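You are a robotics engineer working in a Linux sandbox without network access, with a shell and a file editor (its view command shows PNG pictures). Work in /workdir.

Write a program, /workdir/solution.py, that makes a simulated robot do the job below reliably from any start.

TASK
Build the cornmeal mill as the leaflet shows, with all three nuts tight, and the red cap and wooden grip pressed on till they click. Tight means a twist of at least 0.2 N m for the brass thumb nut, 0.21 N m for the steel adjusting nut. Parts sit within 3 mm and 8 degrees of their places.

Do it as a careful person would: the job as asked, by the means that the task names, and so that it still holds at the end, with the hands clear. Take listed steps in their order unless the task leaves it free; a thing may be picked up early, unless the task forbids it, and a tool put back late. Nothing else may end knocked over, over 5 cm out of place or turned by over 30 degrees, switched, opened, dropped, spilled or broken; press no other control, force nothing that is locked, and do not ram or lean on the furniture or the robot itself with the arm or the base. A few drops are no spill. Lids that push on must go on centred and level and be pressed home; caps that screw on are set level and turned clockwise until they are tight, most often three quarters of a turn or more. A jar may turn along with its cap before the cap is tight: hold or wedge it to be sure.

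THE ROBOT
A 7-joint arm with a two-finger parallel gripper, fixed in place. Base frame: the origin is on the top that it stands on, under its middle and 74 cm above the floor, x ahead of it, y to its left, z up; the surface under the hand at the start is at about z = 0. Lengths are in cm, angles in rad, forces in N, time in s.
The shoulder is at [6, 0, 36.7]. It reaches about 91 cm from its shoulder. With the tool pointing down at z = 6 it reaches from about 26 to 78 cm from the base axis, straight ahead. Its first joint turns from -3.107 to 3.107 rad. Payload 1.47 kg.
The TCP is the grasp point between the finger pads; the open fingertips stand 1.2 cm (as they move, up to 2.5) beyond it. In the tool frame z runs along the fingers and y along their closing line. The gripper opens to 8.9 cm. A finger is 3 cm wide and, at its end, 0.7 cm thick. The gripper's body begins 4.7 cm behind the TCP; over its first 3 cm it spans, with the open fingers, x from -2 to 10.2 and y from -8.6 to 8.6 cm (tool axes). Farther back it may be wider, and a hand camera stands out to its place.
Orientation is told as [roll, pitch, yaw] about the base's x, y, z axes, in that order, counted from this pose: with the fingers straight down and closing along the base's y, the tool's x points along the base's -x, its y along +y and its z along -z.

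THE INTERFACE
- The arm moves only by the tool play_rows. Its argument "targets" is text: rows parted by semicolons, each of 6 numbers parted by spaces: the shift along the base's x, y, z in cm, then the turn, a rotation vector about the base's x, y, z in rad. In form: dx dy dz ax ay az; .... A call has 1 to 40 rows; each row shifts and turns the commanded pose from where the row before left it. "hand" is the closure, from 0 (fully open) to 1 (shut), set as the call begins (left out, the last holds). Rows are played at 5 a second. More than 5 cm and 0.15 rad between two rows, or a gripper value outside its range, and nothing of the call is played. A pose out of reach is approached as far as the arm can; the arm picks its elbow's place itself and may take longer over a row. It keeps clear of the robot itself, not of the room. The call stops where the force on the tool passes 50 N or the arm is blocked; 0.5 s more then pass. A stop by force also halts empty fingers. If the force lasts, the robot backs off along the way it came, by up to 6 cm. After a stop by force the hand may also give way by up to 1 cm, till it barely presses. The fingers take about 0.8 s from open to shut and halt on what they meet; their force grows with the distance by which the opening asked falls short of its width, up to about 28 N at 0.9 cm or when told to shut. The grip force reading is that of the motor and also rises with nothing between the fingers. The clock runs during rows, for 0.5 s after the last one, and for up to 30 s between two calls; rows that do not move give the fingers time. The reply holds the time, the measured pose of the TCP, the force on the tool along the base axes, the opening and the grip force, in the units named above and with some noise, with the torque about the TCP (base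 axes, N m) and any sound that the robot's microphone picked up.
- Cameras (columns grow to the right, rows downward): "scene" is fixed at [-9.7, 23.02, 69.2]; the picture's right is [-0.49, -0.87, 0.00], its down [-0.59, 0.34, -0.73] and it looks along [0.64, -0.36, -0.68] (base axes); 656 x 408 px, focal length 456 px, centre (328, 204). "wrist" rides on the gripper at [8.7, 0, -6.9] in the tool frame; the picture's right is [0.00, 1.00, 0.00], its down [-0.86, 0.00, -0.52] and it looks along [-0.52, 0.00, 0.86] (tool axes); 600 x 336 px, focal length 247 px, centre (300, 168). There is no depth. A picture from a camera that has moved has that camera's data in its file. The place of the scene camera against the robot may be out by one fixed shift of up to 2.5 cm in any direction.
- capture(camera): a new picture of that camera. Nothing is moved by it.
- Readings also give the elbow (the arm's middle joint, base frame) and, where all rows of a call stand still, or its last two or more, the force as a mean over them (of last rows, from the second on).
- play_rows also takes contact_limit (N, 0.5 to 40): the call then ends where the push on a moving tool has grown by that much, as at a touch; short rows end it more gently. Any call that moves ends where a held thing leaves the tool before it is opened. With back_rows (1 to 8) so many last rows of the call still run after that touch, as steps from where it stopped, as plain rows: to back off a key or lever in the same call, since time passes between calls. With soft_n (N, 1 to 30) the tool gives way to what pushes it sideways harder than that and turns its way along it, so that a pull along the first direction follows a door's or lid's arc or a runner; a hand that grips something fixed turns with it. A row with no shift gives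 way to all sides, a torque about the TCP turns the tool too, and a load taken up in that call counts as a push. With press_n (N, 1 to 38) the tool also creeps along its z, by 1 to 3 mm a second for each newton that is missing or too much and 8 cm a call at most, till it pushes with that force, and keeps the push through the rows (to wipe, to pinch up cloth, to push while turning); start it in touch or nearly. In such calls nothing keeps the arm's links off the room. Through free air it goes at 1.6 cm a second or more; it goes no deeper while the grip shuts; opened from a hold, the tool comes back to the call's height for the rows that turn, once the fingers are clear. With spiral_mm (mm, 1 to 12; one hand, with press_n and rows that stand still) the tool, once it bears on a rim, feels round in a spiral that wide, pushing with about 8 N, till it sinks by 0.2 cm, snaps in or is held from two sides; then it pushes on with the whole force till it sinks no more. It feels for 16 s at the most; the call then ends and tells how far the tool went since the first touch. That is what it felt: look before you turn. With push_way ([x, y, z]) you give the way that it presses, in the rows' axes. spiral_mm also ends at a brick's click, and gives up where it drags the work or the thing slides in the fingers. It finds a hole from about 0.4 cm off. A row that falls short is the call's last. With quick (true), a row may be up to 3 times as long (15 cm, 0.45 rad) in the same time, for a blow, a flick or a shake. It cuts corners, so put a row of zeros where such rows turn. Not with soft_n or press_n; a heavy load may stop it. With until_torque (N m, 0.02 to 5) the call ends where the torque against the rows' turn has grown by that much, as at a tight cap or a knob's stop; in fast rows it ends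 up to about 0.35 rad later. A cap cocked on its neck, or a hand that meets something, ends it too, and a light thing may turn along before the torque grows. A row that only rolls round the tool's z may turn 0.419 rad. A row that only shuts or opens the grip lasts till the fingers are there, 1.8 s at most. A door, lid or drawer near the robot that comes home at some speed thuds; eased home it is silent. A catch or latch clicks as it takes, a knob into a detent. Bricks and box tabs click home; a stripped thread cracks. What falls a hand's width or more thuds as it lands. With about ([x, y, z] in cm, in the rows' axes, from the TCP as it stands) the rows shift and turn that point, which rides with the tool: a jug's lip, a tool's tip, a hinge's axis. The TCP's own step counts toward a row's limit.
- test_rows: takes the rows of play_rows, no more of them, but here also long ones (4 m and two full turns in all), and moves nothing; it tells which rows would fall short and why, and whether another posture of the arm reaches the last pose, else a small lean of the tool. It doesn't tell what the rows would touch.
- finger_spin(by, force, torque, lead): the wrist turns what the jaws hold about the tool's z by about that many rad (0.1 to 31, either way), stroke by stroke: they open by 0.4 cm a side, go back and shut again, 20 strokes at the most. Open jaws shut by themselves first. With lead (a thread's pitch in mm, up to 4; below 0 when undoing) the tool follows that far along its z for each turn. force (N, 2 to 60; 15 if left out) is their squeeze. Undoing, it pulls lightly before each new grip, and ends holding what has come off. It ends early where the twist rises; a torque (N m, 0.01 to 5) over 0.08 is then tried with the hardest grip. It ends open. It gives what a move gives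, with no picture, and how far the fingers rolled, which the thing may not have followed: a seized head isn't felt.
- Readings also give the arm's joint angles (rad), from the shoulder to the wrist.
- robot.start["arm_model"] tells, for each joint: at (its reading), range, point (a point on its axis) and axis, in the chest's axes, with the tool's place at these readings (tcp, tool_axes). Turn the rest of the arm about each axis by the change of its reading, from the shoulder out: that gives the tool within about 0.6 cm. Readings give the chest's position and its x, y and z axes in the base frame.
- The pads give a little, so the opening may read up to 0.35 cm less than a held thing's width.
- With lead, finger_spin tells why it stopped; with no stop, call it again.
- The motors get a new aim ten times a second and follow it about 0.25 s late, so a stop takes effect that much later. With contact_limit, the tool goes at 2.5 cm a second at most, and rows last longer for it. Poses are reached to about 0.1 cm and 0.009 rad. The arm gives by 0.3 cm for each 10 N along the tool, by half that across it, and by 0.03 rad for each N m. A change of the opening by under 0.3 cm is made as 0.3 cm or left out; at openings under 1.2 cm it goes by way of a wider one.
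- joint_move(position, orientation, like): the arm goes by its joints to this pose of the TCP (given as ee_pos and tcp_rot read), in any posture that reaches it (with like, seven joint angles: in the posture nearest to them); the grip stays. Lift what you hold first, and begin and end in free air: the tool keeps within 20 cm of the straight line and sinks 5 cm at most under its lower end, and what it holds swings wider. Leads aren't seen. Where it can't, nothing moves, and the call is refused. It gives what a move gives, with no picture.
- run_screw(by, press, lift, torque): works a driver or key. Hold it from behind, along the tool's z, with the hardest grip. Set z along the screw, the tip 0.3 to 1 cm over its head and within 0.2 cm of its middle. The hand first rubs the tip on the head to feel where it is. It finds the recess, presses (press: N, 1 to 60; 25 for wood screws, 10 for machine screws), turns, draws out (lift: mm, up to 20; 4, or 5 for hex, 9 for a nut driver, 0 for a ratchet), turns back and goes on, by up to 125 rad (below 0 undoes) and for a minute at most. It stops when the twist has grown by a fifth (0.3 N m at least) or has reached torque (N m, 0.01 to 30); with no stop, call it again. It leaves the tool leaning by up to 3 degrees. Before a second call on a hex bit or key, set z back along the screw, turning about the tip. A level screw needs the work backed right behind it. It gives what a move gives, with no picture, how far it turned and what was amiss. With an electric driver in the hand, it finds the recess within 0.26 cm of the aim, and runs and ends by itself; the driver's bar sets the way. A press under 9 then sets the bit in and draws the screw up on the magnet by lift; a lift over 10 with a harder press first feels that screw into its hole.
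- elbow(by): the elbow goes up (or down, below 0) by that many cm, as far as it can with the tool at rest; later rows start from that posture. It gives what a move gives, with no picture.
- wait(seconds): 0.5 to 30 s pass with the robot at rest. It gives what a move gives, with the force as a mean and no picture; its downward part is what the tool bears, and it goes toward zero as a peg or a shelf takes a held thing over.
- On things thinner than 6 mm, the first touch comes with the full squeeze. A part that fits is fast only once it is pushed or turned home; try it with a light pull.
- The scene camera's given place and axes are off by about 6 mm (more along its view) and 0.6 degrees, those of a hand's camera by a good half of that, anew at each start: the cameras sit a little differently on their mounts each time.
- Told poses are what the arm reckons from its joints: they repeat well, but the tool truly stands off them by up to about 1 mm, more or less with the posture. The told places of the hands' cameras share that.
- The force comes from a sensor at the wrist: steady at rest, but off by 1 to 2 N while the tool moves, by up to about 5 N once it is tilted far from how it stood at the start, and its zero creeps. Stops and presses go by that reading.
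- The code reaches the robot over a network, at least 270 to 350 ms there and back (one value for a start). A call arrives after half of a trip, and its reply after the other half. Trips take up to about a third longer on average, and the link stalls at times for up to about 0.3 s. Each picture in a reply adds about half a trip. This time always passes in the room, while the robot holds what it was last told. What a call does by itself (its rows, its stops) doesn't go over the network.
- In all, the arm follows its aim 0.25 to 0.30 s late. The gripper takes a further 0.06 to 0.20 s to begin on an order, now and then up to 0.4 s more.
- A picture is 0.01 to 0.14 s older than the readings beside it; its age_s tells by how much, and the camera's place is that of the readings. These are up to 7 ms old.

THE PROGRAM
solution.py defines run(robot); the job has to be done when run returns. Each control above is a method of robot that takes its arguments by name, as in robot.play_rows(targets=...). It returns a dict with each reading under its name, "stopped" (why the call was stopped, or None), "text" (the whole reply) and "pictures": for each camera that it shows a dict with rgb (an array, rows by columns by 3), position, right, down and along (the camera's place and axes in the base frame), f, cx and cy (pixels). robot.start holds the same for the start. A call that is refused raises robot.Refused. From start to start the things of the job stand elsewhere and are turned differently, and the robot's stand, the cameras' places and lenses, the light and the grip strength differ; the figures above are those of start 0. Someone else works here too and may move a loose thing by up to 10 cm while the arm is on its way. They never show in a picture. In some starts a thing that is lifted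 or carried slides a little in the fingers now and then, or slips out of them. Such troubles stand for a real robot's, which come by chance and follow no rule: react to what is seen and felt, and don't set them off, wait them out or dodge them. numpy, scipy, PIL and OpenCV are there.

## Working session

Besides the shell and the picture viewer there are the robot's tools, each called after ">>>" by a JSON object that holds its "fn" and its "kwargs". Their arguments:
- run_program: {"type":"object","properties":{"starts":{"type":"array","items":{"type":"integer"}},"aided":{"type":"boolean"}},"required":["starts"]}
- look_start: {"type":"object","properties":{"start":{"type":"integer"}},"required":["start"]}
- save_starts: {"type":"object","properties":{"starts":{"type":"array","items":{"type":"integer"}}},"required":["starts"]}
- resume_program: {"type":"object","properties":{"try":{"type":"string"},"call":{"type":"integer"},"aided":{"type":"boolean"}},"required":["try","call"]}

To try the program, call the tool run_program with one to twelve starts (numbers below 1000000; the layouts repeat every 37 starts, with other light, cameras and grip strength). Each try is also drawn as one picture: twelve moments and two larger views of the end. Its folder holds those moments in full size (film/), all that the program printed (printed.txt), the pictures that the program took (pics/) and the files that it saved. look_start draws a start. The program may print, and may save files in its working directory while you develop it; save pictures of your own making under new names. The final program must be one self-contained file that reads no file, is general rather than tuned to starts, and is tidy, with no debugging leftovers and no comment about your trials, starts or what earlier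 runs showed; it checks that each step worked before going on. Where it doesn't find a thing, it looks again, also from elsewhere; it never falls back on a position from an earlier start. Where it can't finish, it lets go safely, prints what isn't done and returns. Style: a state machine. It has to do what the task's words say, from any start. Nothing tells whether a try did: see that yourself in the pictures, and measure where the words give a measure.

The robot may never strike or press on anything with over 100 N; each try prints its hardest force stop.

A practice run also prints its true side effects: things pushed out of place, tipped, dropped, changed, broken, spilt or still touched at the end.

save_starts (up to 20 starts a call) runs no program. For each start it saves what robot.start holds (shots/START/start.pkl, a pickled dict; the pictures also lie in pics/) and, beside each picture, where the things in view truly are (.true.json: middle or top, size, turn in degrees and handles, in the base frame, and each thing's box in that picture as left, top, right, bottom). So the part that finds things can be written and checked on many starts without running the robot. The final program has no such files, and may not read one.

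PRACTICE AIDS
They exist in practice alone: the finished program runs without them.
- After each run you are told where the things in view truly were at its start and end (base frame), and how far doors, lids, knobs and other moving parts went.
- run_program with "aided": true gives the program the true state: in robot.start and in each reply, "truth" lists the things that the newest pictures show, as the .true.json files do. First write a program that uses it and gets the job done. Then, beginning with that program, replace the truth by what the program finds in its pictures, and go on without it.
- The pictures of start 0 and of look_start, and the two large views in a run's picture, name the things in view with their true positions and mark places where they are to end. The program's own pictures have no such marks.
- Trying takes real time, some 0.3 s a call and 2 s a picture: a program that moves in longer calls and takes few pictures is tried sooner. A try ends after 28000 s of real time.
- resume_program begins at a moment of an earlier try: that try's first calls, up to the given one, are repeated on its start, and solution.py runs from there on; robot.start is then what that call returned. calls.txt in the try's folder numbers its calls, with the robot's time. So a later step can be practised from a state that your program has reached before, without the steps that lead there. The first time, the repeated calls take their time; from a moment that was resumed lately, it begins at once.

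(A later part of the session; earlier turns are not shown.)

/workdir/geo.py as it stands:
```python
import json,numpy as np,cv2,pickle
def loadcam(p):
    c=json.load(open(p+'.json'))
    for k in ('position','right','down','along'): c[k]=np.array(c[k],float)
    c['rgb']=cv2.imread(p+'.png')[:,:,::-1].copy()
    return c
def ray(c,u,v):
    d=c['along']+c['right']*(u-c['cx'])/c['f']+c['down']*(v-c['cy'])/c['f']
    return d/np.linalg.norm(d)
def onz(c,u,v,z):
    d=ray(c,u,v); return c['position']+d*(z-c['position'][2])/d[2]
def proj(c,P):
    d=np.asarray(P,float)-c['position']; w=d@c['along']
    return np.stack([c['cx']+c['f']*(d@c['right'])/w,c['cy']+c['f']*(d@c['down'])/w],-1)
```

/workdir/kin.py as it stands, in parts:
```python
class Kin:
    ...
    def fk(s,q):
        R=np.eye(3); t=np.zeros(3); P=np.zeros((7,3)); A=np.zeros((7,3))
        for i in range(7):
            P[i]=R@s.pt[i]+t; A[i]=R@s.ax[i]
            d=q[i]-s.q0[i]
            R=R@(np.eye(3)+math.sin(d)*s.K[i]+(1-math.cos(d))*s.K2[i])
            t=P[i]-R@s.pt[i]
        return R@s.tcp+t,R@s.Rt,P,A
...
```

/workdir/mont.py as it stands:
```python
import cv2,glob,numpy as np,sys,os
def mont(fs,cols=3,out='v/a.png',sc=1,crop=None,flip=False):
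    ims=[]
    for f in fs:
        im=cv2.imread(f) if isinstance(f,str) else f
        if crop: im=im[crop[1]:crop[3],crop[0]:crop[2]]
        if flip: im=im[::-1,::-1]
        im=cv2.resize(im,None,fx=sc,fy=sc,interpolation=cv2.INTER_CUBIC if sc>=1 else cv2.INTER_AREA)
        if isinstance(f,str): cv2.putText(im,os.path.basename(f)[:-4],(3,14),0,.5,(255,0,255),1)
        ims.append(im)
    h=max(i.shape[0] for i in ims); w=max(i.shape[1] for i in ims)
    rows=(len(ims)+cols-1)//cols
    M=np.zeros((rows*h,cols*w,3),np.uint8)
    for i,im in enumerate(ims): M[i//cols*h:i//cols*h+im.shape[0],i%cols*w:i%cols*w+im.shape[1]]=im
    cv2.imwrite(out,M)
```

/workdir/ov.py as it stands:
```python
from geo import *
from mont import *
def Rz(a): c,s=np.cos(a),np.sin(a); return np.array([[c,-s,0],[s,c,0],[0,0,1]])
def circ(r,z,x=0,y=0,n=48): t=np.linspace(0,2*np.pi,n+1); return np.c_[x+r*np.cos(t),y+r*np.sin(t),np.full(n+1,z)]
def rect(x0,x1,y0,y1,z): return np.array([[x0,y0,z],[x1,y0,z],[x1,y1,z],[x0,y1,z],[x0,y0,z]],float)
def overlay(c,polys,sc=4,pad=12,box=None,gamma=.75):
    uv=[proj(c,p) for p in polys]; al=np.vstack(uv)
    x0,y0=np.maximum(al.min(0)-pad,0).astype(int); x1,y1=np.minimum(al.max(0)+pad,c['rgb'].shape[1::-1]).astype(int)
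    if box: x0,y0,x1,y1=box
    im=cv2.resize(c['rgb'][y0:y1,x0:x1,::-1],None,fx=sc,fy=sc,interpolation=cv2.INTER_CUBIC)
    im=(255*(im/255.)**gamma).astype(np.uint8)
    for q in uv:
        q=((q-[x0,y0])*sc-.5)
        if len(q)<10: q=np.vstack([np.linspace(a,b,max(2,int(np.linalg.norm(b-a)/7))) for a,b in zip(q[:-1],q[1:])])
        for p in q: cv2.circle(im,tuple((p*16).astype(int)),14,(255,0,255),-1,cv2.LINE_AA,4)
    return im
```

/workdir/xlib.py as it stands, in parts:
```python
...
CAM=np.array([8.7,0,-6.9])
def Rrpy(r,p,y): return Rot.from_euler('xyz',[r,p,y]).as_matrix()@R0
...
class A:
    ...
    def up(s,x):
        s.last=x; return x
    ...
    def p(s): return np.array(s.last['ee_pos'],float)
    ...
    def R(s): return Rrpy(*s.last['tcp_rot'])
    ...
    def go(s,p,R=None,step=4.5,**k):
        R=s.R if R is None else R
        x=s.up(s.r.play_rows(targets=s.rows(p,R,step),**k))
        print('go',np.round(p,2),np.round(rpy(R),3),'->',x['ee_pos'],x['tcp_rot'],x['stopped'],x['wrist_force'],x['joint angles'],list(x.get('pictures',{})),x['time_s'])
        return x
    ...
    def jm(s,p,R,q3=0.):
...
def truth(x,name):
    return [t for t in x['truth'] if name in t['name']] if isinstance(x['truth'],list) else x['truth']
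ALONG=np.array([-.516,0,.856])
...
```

>>> {"fn": "run_program", "kwargs": {"starts": [15], "aided": true}}

```text
start 15: the program ran to its end; ended at 56 s after 44 calls; force stops 0; side effects: none; picture: runs/008_start15/film.png
truly, at the start (base frame, cm): cornmeal mill base middle [57.1, -6.7, 10.3], turned -155.0 degrees; meal scoop box middle [37.3, -0.3, 1.8], turned -44.0 degrees; steel dowel middle [39.8, 23.6, 2.2], turned -44.0 degrees; lower grinding burr middle [34.6, 17.5, 1.3], turned -44.0 degrees; bronze bearing middle [40.0, 12.3, 0.9], turned -44.0 degrees; upper grinding burr middle [49.0, 11.2, 4.7], turned -44.0 degrees; green burr housing middle [81.5, -20.2, 3.3], turned -48.0 degrees; cream hopper middle [78.9, -32.9, 2.5], turned -48.0 degrees; green crank middle [62.8, -42.0, 1.8], turned -25.0 degrees; black spacer middle [24.2, 7.4, 0.9], turned -44.0 degrees; brass thumb nut middle [29.0, 12.4, 1.3], turned -44.0 degrees; brass thumb nut middle [34.1, 7.6, 1.3], turned -44.0 degrees; steel adjusting nut middle [29.2, 2.5, 1.1], turned -44.0 degrees; red spindle cap middle [64.2, -27.1, 1.3], turned -48.0 degrees; wooden crank grip middle [70.4, -22.8, 2.8], turned -48.0 degrees; pale yellow enamel tray middle [75.1, -28.0, 0.6], turned -48.0 degrees
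truly, at the end (base frame, cm): cornmeal mill base middle [57.1, -6.7, 10.3], turned -155.0 degrees; meal scoop box middle [37.3, -0.3, 1.8], turned -44.0 degrees; steel dowel middle [39.8, 23.6, 2.2], turned -44.0 degrees; steel dowel middle [43.4, 20.1, 2.2], turned -44.0 degrees; lower grinding burr middle [34.6, 17.5, 1.3], turned -44.0 degrees; bronze bearing middle [40.0, 12.3, 0.9], turned -44.0 degrees; upper grinding burr middle [49.0, 11.2, 4.7], turned -44.0 degrees; green burr housing middle [81.5, -20.2, 3.3], turned -48.0 degrees; cream hopper middle [78.9, -32.9, 2.5], turned -48.0 degrees; green crank middle [62.8, -42.0, 1.8], turned -25.0 degrees; black spacer middle [24.2, 7.4, 0.9], turned -44.0 degrees; brass thumb nut middle [29.0, 12.4, 1.3], turned -44.0 degrees; brass thumb nut middle [34.1, 7.6, 1.3], turned -44.0 degrees; steel adjusting nut middle [29.2, 2.5, 1.1], turned -44.0 degrees; red spindle cap middle [64.2, -27.1, 1.3], turned -48.0 degrees; wooden crank grip middle [70.4, -22.8, 2.8], turned -48.0 degrees
```

```bash
cd /workdir && grep -v -E "^chest|^elbow|^jm" runs/008_start15/log.txt | cut -c1-330; cat > d5.py <<'E'
from ov import *
exec(open('xlib.py').read()+open('kin.py').read())
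k=Kin(pickle.load(open('shots/15/start.pkl','rb')))
fs=sorted(glob.glob('runs/008_start15/pics/*scene.png'))[1:]
ims=[]
for f,q in zip(fs,json.load(open('runs/008_start15/meta.json'))):
    c=loadcam(f[:-4]); p,R,P,Ax=k.fk(np.array(q))
    im=cv2.resize(c['rgb'][:260,:,::-1],None,fx=1.4,fy=1.4)
    pts=[P[3]+Ax[4]*0,P[4]-Ax[4]*34.25]+[P[4]-Ax[4]*t for t in (27,20,13,6.5,0)]+[P[6],p-R[:,2]*19,p]
    for x in pts:
        u=proj(c,x)*1.4; r=4*c['f']*1.4/((x-c['position'])@c['along']); cv2.circle(im,tuple(u.astype(int)),int(r),(255,0,255),1)
    ims.append(im)
mont(ims,1)
ims=[]
for f in sorted(glob.glob('runs/008_start15/pics/*wrist.png'))[1:]:
    c=loadcam(f[:-4]); ims.append(overlay(c,[rect(-13,13,-12,24,10)[1:4],circ(12,0),circ(6.3,10,6)],sc=1,box=(0,100,600,336),gamma=.5))
mont(ims,3,'v/b.png')
E
python3 d5.py
```

```text
go [ 46.11 -26.97  33.  ] [0. 0. 0.] -> [46.05, -26.97, 33.03] [-0.002, -0.002, 0.0] None [0.3, 0.0, -0.2] [-0.902, 0.044, 0.316, 1.983, -0.016, 1.115, 2.562] [] 1.1
time_s: 11.3
ee_pos: [54.98, -25.02, 14.98]
tcp_rot: [-0.002, 0.004, 2.644]
wrist_force: [0.1, -0.1, 0.0]
mean force: [0.12, -0.06, 0.06]
moment: [0.0, 0.01, 0.0]
opening: 0.0
finger_force: 22.0
joint angles: [-0.478, 0.499, 0.005, 1.909, -0.002, 0.731, 0.026]
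fingers rolled: 0.0
strokes: 0
stopped: the jaws are shut, and hold nothing
time_s: 13.4
ee_pos: [54.97, -25.02, 14.96]
tcp_rot: [-0.002, 0.002, 2.644]
wrist_force: [0.2, 0.0, 0.0]
mean force: [0.11, -0.08, 0.07]
moment: [0.0, 0.02, 0.0]
opening: 8.87
finger_force: 0.0
joint angles: [-0.478, 0.499, 0.005, 1.909, -0.003, 0.73, 0.026]
joints allow a turn about the tool's z of: [3.665, -3.665]
27 every row is in reach
25 every row is in reach
24 every row is in reach
23 every row is in reach
22 every row is in reach
20 every row is in reach
20 0.3 every row is in reach
17 0.4 every row is in reach
17 0.55 every row is in reach
15 0.7 every row is in reach
[31.99, -3.99, 7.98] [0.004, 0.0, -3.138]
[31.99, -3.99, 7.98] [0.004, 0.0, -3.138]
[31.99, -3.99, 7.98] [0.004, 0.0, -3.138]
[31.99, -3.99, 7.98] [0.004, 0.0, -3.138]
[32.08, -4.0, 7.97] [0.004, 0.0, -3.138]
[32.08, -4.0, 7.97] [0.004, 0.0, -3.138]
[32.08, -4.0, 7.97] [0.004, 0.0, -3.138]
go [32 -8  6] [0.    0.    3.142] -> [32.02, -8.0, 6.04] [-0.007, -0.001, -3.136] None [0.0, 0.1, 0.0] [-0.316, 0.18, 0.024, 2.916, 0.054, 0.051, -0.351] [] 36.7
go [32 -8  6] [0.    0.    3.142] -> [32.0, -8.0, 6.01] [0.004, -0.002, 3.138] None [0.1, 0.1, -0.1] [-0.26, 0.18, -0.026, 2.918, 0.035, 0.042, -0.318] [] 37.7
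go [32 -8  6] [0.    0.    3.142] -> [32.03, -7.99, 6.02] [0.004, -0.002, 3.138] None [0.2, 0.1, -0.1] [-0.258, 0.18, -0.026, 2.918, 0.035, 0.044, -0.316] [] 38.9
go [32 -8  2] [ 4.000e-03 -2.000e-03 -3.136e+00] -> [32.06, -7.96, 3.74] [0.004, 0.0, -3.136] stopped in row 10: the force on the tool changed by as much as was asked; the commanded pose now lies on the row's line, as far along as the tool got [0.6, 0.2, 0.4] [-0.281, 0.307, -0.002, 2.892, 0.035, -0.058, -0.325] [] 44.3
time_s: 44.3
ee_pos: [32.06, -7.96, 3.74]
tcp_rot: [0.004, 0.0, -3.136]
wrist_force: [0.6, 0.2, 0.4]
moment: [-0.01, 0.03, 0.0]
opening: 2.21
finger_force: 0.4
joint angles: [-0.281, 0.307, -0.002, 2.892, 0.035, -0.058, -0.325]
joints allow a turn about the tool's z of: [4.363, -3.665]
stopped in row 10: the force on the tool changed by as much as was asked; the commanded pose now lies on the row's line, as far along as the tool got
[32.04, -7.96, 3.74] [0.5, 0.1, 0.4]
[32.04, -7.96, 3.74] [0.4, 0.0, 0.3]
[32.04, -7.96, 3.74] [-0.3, 0.1, 3.1]
[32.04, -7.97, 3.73] [-1.0, 0.5, 6.3]
[32.04, -7.97, 3.72] [-1.5, 1.2, 9.4]
[32.04, -7.97, 3.72] [-1.6, 1.1, 9.3]
[32.04, -7.97, 3.72] [-1.7, 1.1, 9.2]
go [32 -8 20] [ 0.     0.    -3.136] -> [31.97, -8.02, 19.71] [-0.002, 0.006, -3.138] None [0.4, 0.1, 0.1] [-0.281, -0.478, -0.024, 2.906, -0.012, 0.71, -0.297] [] 55.6
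```

View /workdir/v/a.png

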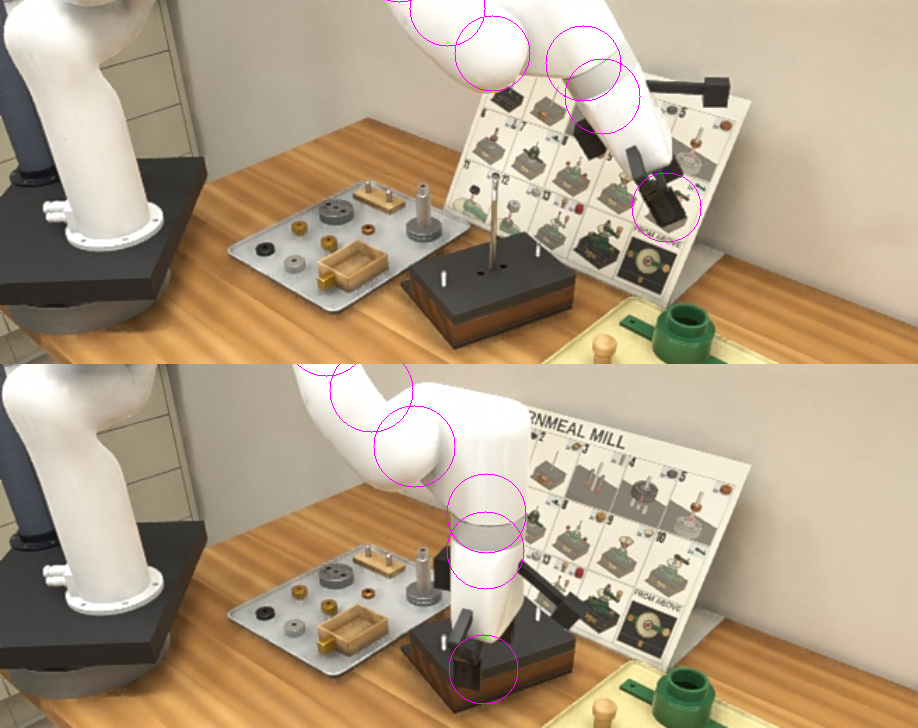

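View /workdir/v/b.png

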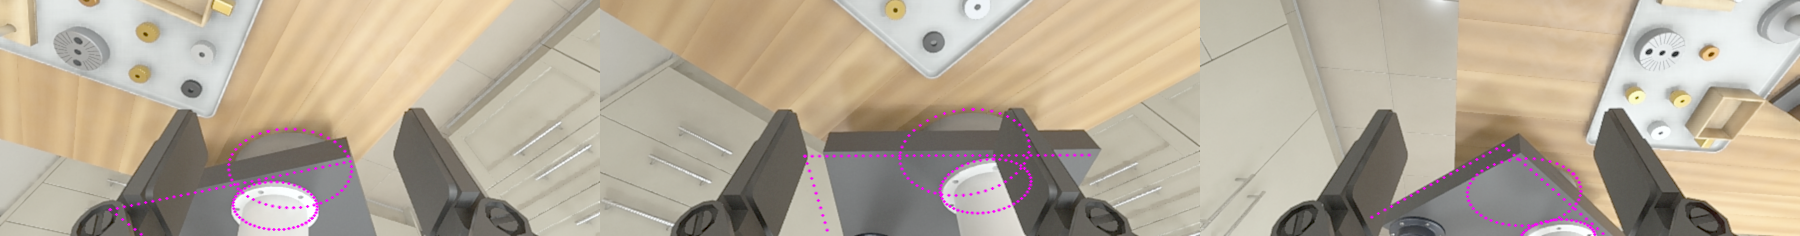

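```bash
cd /workdir
cat > x1.py <<'E'
import builtins,pickle
LOG=open('log.txt','w')
def print(*a): builtins.print(*a,file=LOG,flush=True)
def run(robot):
    a=A(robot); shots=[]; T={}
    def shot(tag,hand=None):
        x=a.up(robot.play_rows(targets='0 0 0 0 0 0;'*3+'0 0 0 0 0 0',**({} if hand is None else {'hand':hand})))
        c=robot.capture(camera='wrist'); shots.append((tag,c['pictures']['wrist'],x['opening']))
        for t in c['truth']: T[(t['name'],tuple(t['centre']))]=t
    for t in robot.start['truth']: T[(t['name'],tuple(t['centre']))]=t
    a.go([a.p[0],a.p[1],35],hand=1)
    def pol(r,az,z,tilt,tw=0): return a.jm([6+r*np.cos(az),r*np.sin(az),z],Rrpy(0,tilt,az+np.pi+tw))
    for r,az,tilt in ((34,1.0,.1),(55,.65,.54),(55,-.35,.54),(34,0,.1)):
        pol(r,az,35,tilt); shot('over')
    b=truth(robot.start,'mill base')[0]; ya=np.radians(b['yaw'])
    B=np.array([b['centre'][0]-1.75*np.sin(ya),b['centre'][1]+1.75*np.cos(ya),6]); az=np.arctan2(B[1],B[0]-6)
    for (tw,tilt,roll,dist,off),h in zip(((-2.4,0,0,31,0),(-1.5,-.4,0,28,7),(-.7,.3,0,33,-9),(0,0,.35,31,0),(.9,0,0,31,0),(2.3,-.3,0,29,-6)),(0,0,.4,.4,.7,0)):
        R=Rrpy(roll,tilt,az+np.pi+tw); p=B+[0,0,2]-R@ALONG*dist-R@CAM+R[:,1]*off; p[2]=max(p[2],26)
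        if a.jm(p,R) is not None: shot('cal',h)
    for n,r in (('bearing',0),('crank grip',0)):
        P=np.array([t for k,t in T.items() if n in k[0]][0]['centre']); az=np.arctan2(P[1],P[0]-6); r=np.hypot(P[0]-6,P[1])
        pol(r,az,33,.3); pol(r,az-.1,21,.3); shot('tray',1); pol(r,az,33,.3)
    pickle.dump((shots,list(T.values())),open('shots.pkl','wb'))
E
cat xlib.py kin.py x1.py > solution.py
```

```text
(no output)
```

>>> {"fn": "run_program", "kwargs": {"starts": [1,4,9,14,18], "aided": true}}

```text
start 1: the program ran to its end; ended at 70 s after 41 calls; force stops 0; side effects: none; picture: runs/009_start1/film.png
truly, at the start (base frame, cm): cornmeal mill base middle [43.0, 29.7, 10.3], turned 2.0 degrees; meal scoop box middle [25.8, 26.6, 1.8], turned 0.0 degrees; steel dowel middle [11.0, 45.5, 2.2], turned 0.0 degrees; steel dowel middle [16.0, 45.5, 2.2], turned 0.0 degrees; lower grinding burr middle [11.5, 37.5, 1.3], turned 0.0 degrees; bronze bearing middle [19.0, 37.5, 0.9], turned 0.0 degrees; upper grinding burr middle [26.2, 43.0, 4.7], turned 0.0 degrees; green burr housing middle [69.5, 44.0, 3.3], turned 0.0 degrees; cream hopper middle [77.2, 33.5, 2.5], turned 0.0 degrees; green crank middle [74.0, 22.8, 2.2], turned 0.0 degrees; black spacer middle [20.7, 6.1, 0.5], turned -34.0 degrees; brass thumb nut middle [11.0, 30.0, 1.3], turned 0.0 degrees; brass thumb nut middle [18.0, 30.0, 1.3], turned 0.0 degrees; steel adjusting nut middle [18.0, 23.0, 1.1], turned 0.0 degrees; red spindle cap middle [63.0, 26.5, 1.3], turned 0.0 degrees; wooden crank grip middle [64.0, 34.0, 2.8], turned 0.0 degrees
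truly, at the end (base frame, cm): cornmeal mill base middle [43.0, 29.7, 10.3], turned 2.0 degrees; meal scoop box middle [25.8, 26.6, 1.8], turned 0.0 degrees; steel dowel middle [11.0, 45.5, 2.2], turned 0.0 degrees; steel dowel middle [16.0, 45.5, 2.2], turned 0.0 degrees; lower grinding burr middle [11.5, 37.5, 1.3], turned 0.0 degrees; bronze bearing middle [19.0, 37.5, 0.9], turned 0.0 degrees; upper grinding burr middle [26.2, 43.0, 4.7], turned 0.0 degrees; green burr housing middle [69.5, 44.0, 3.3], turned 0.0 degrees; cream hopper middle [77.2, 33.5, 2.5], turned 0.0 degrees; green crank middle [74.0, 22.8, 2.2], turned 0.0 degrees; black spacer middle [20.7, 6.1, 0.5], turned -34.0 degrees; brass thumb nut middle [11.0, 30.0, 1.3], turned 0.0 degrees; brass thumb nut middle [18.0, 30.0, 1.3], turned 0.0 degrees; steel adjusting nut middle [18.0, 23.0, 1.1], turned 0.0 degrees; red spindle cap middle [63.0, 26.5, 1.3], turned 0.0 degrees; wooden crank grip middle [64.0, 34.0, 2.8], turned 0.0 degrees

start 4: the program ran to its end; ended at 69 s after 41 calls; force stops 0; side effects: none; picture: runs/009_start4/film.png
truly, at the start (base frame, cm): cornmeal mill base middle [50.5, 31.0, 10.3], turned -113.0 degrees; meal scoop box middle [30.8, 26.6, 1.8], turned 0.0 degrees; steel dowel middle [16.0, 45.5, 2.2], turned 0.0 degrees; steel dowel middle [21.0, 45.5, 2.2], turned 0.0 degrees; lower grinding burr middle [16.5, 37.5, 1.3], turned 0.0 degrees; bronze bearing middle [24.0, 37.5, 0.9], turned 0.0 degrees; upper grinding burr middle [31.2, 43.0, 4.7], turned 0.0 degrees; green burr housing middle [74.8, 43.9, 3.3], turned 0.0 degrees; cream hopper middle [82.5, 33.4, 2.5], turned 0.0 degrees; green crank middle [79.0, 12.2, 1.8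], turned -178.0 degrees; black spacer middle [24.0, 11.9, 0.5], turned -171.0 degrees; brass thumb nut middle [16.0, 30.0, 1.3], turned 0.0 degrees; brass thumb nut middle [23.0, 30.0, 1.3], turned 0.0 degrees; steel adjusting nut middle [23.0, 23.0, 1.1], turned 0.0 degrees; red spindle cap middle [68.3, 26.3, 1.3], turned 0.0 degrees; wooden crank grip middle [69.3, 33.8, 2.8], turned 0.0 degrees
truly, at the end (base frame, cm): cornmeal mill base middle [50.5, 31.0, 10.3], turned -113.0 degrees; meal scoop box middle [30.8, 26.6, 1.8], turned 0.0 degrees; steel dowel middle [21.0, 45.5, 2.2], turned 0.0 degrees; lower grinding burr middle [16.5, 37.5, 1.3], turned 0.0 degrees; bronze bearing middle [24.0, 37.5, 0.9], turned 0.0 degrees; upper grinding burr middle [31.2, 43.0, 4.7], turned 0.0 degrees; green burr housing middle [74.8, 43.9, 3.3], turned 0.0 degrees; cream hopper middle [82.5, 33.4, 2.5], turned 0.0 degrees; green crank middle [79.0, 12.2, 1.8], turned -178.0 degrees; black spacer middle [24.0, 11.9, 0.5], turned -171.0 degrees; brass thumb nut middle [16.0, 30.0, 1.3], turned 0.0 degrees; brass thumb nut middle [23.0, 30.0, 1.3], turned 0.0 degrees; steel adjusting nut middle [23.0, 23.0, 1.1], turned 0.0 degrees; red spindle cap middle [68.3, 26.3, 1.3], turned 0.0 degrees; wooden crank grip middle [69.3, 33.8, 2.8], turned 0.0 degrees; pale yellow enamel tray middle [76.3, 33.9, 0.6], turned 0.0 degrees

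start 9: the program ran to its end; ended at 68 s after 41 calls; force stops 0; side effects: none; picture: runs/009_start9/film.png
truly, at the start (base frame, cm): cornmeal mill base middle [50.6, 31.7, 10.3], turned -8.0 degrees; meal scoop box middle [30.8, 26.6, 1.8], turned 0.0 degrees; steel dowel middle [21.0, 45.5, 2.2], turned 0.0 degrees; lower grinding burr middle [16.5, 37.5, 1.3], turned 0.0 degrees; bronze bearing middle [24.0, 37.5, 0.9], turned 0.0 degrees; upper grinding burr middle [31.2, 43.0, 4.7], turned 0.0 degrees; green burr housing middle [74.5, 44.0, 3.3], turned 0.0 degrees; cream hopper middle [82.2, 33.5, 2.5], turned 0.0 degrees; green crank middle [79.9, 9.9, 1.8], turned -54.0 degrees; black spacer middle [16.0, 23.0, 0.9], turned 0.0 degrees; brass thumb nut middle [16.0, 30.0, 1.3], turned 0.0 degrees; brass thumb nut middle [23.0, 30.0, 1.3], turned 0.0 degrees; steel adjusting nut middle [23.7, 21.0, 1.1], turned -79.0 degrees; red spindle cap middle [68.0, 26.5, 1.3], turned 0.0 degrees; wooden crank grip middle [69.0, 34.0, 2.8], turned 0.0 degrees; speckled enamel tray middle [24.0, 34.0, 0.8], turned 0.0 degrees
truly, at the end (base frame, cm): cornmeal mill base middle [50.6, 31.7, 10.3], turned -8.0 degrees; meal scoop box middle [30.8, 26.6, 1.8], turned 0.0 degrees; steel dowel middle [21.0, 45.5, 2.2], turned 0.0 degrees; lower grinding burr middle [16.5, 37.5, 1.3], turned 0.0 degrees; bronze bearing middle [24.0, 37.5, 0.9], turned 0.0 degrees; upper grinding burr middle [31.2, 43.0, 4.7], turned 0.0 degrees; green burr housing middle [74.5, 44.0, 3.3], turned 0.0 degrees; cream hopper middle [82.2, 33.5, 2.5], turned 0.0 degrees; green crank middle [79.9, 9.9, 1.8], turned -54.0 degrees; black spacer middle [16.0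, 23.0, 0.9], turned 0.0 degrees; brass thumb nut middle [16.0, 30.0, 1.3], turned 0.0 degrees; brass thumb nut middle [23.0, 30.0, 1.3], turned 0.0 degrees; steel adjusting nut middle [23.7, 21.0, 1.1], turned -79.0 degrees; red spindle cap middle [68.0, 26.5, 1.3], turned 0.0 degrees; wooden crank grip middle [69.0, 34.0, 2.8], turned 0.0 degrees; pale yellow enamel tray middle [76.0, 34.0, 0.6], turned 0.0 degrees

start 14: the program ran to its end; ended at 73 s after 41 calls; force stops 0; side effects: none; picture: runs/009_start14/film.png
truly, at the start (base frame, cm): cornmeal mill base middle [54.6, -8.0, 10.3], turned -124.0 degrees; meal scoop box middle [37.1, 0.6, 1.8], turned -45.0 degrees; steel dowel middle [40.0, 24.4, 2.2], turned -45.0 degrees; steel dowel middle [43.5, 20.9, 2.2], turned -45.0 degrees; lower grinding burr middle [34.6, 18.4, 1.3], turned -45.0 degrees; bronze bearing middle [40.0, 13.1, 0.9], turned -45.0 degrees; upper grinding burr middle [48.9, 11.9, 4.7], turned -45.0 degrees; green burr housing middle [80.3, -18.0, 3.3], turned -45.0 degrees; cream hopper middle [78.3, -30.9, 2.5], turned -45.0 degrees; green crank middle [67.6, -35.5, 2.2], turned 138.0 degrees; black spacer middle [17.4, -2.1, 0.5], turned 87.0 degrees; brass thumb nut middle [29.0, 13.4, 1.3], turned -45.0 degrees; brass thumb nut middle [33.9, 8.5, 1.3], turned -45.0 degrees; steel adjusting nut middle [29.0, 3.5, 1.1], turned -45.0 degrees; red spindle cap middle [63.3, -25.8, 1.3], turned -45.0 degrees; wooden crank grip middle [69.3, -21.2, 2.8], turned -45.0 degrees
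truly, at the end (base frame, cm): cornmeal mill base middle [54.6, -8.0, 10.3], turned -124.0 degrees; meal scoop box middle [37.1, 0.6, 1.8], turned -45.0 degrees; steel dowel middle [40.0, 24.4, 2.2], turned -45.0 degrees; steel dowel middle [43.5, 20.9, 2.2], turned -45.0 degrees; lower grinding burr middle [34.6, 18.4, 1.3], turned -45.0 degrees; bronze bearing middle [40.0, 13.1, 0.9], turned -45.0 degrees; upper grinding burr middle [48.9, 11.9, 4.7], turned -45.0 degrees; green burr housing middle [80.3, -18.0, 3.3], turned -45.0 degrees; cream hopper middle [78.3, -30.9, 2.5], turned -45.0 degrees; green crank middle [67.6, -35.5, 2.2], turned 138.0 degrees; black spacer middle [17.4, -2.1, 0.5], turned 87.0 degrees; brass thumb nut middle [29.0, 13.4, 1.3], turned -45.0 degrees; brass thumb nut middle [33.9, 8.5, 1.3], turned -45.0 degrees; steel adjusting nut middle [29.0, 3.5, 1.1], turned -45.0 degrees; red spindle cap middle [63.3, -25.8, 1.3], turned -45.0 degrees; wooden crank grip middle [69.3, -21.2, 2.8], turned -45.0 degrees

start 18: the program ran to its end; ended at 74 s after 41 calls; force stops 0; side effects: none; picture: runs/009_start18/film.png
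truly, at the start (base frame, cm): cornmeal mill base middle [45.4, 34.2, 10.3], turned 166.0 degrees; meal scoop box middle [24.9, 26.0, 1.8], turned -2.0 degrees; steel dowel middle [15.6, 45.2, 2.2], turned -2.0 degrees; lower grinding burr middle [10.9, 37.3, 1.3], turned -2.0 degrees; bronze bearing middle [18.4, 37.1, 0.9], turned -2.0 degrees; upper grinding burr middle [25.7, 42.4, 4.7], turned -2.0 degrees; green burr housing middle [69.5, 44.0, 3.3], turned 0.0 degrees; cream hopper middle [77.2, 33.5, 2.5], turned 0.0 degrees; green crank middle [68.8, 13.8, 1.8], turned 130.0 degrees; black spacer middle [14.7, 20.4, 0.9], turned -25.0 degrees; brass thumb nut middle [10.2, 29.8, 1.3], turned -2.0 degrees; brass thumb nut middle [17.2, 29.7, 1.3], turned -2.0 degrees; steel adjusting nut middle [21.3, 12.6, 0.7], turned 153.0 degrees; red spindle cap middle [63.0, 26.5, 1.3], turned 0.0 degrees; wooden crank grip middle [64.0, 34.0, 2.8], turned 0.0 degrees
truly, at the end (base frame, cm): cornmeal mill base middle [45.4, 34.2, 10.3], turned 166.0 degrees; meal scoop box middle [24.9, 26.0, 1.8], turned -2.0 degrees; steel dowel middle [15.6, 45.2, 2.2], turned -2.0 degrees; lower grinding burr middle [10.9, 37.3, 1.3], turned -2.0 degrees; bronze bearing middle [18.4, 37.1, 0.9], turned -2.0 degrees; upper grinding burr middle [25.7, 42.4, 4.7], turned -2.0 degrees; green burr housing middle [69.5, 44.0, 3.3], turned 0.0 degrees; cream hopper middle [77.2, 33.5, 2.5], turned 0.0 degrees; green crank middle [68.8, 13.8, 1.8], turned 130.0 degrees; black spacer middle [14.7, 20.4, 0.9], turned -25.0 degrees; brass thumb nut middle [10.2, 29.8, 1.3], turned -2.0 degrees; brass thumb nut middle [17.2, 29.7, 1.3], turned -2.0 degrees; steel adjusting nut middle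 [21.3, 12.6, 0.7], turned 153.0 degrees; red spindle cap middle [63.0, 26.5, 1.3], turned 0.0 degrees; wooden crank grip middle [64.0, 34.0, 2.8], turned 0.0 degrees; pale yellow enamel tray middle [71.0, 34.0, 0.6], turned 0.0 degrees
```

```bash
cd /workdir && grep -h refused runs/009_*/log.txt | cut -c1-250; python3 -c "
from mont import *
import pickle,json
for s in (9,15):
  for t in json.load(open(f'shots/{s}/pics/000_scene.true.json'))['things']:
    if 'tray' in t['name']: print(t)
sh,T=pickle.load(open('runs/009_start18/shots.pkl','rb'))
mont([s[1]['rgb'][:,:,::-1].copy() for s in sh],3,sc=.9)"
```

```text
{'name': 'speckled enamel tray', 'centre': [24.0, 34.0, 0.8], 'size': [25.0, 31.0, 1.6], 'yaw': 0.0, 'tilt': 0, 'foot_top_z': [0.0, 1.6], 'box': [180, 129, 338, 208]}
{'name': 'pale yellow enamel tray', 'centre': [75.1, -28.0, 0.6], 'size': [25.0, 31.0, 1.2], 'yaw': -48.0, 'tilt': 0, 'foot_top_z': [0.0, 1.2], 'box': [353, 212, 571, 374]}
```

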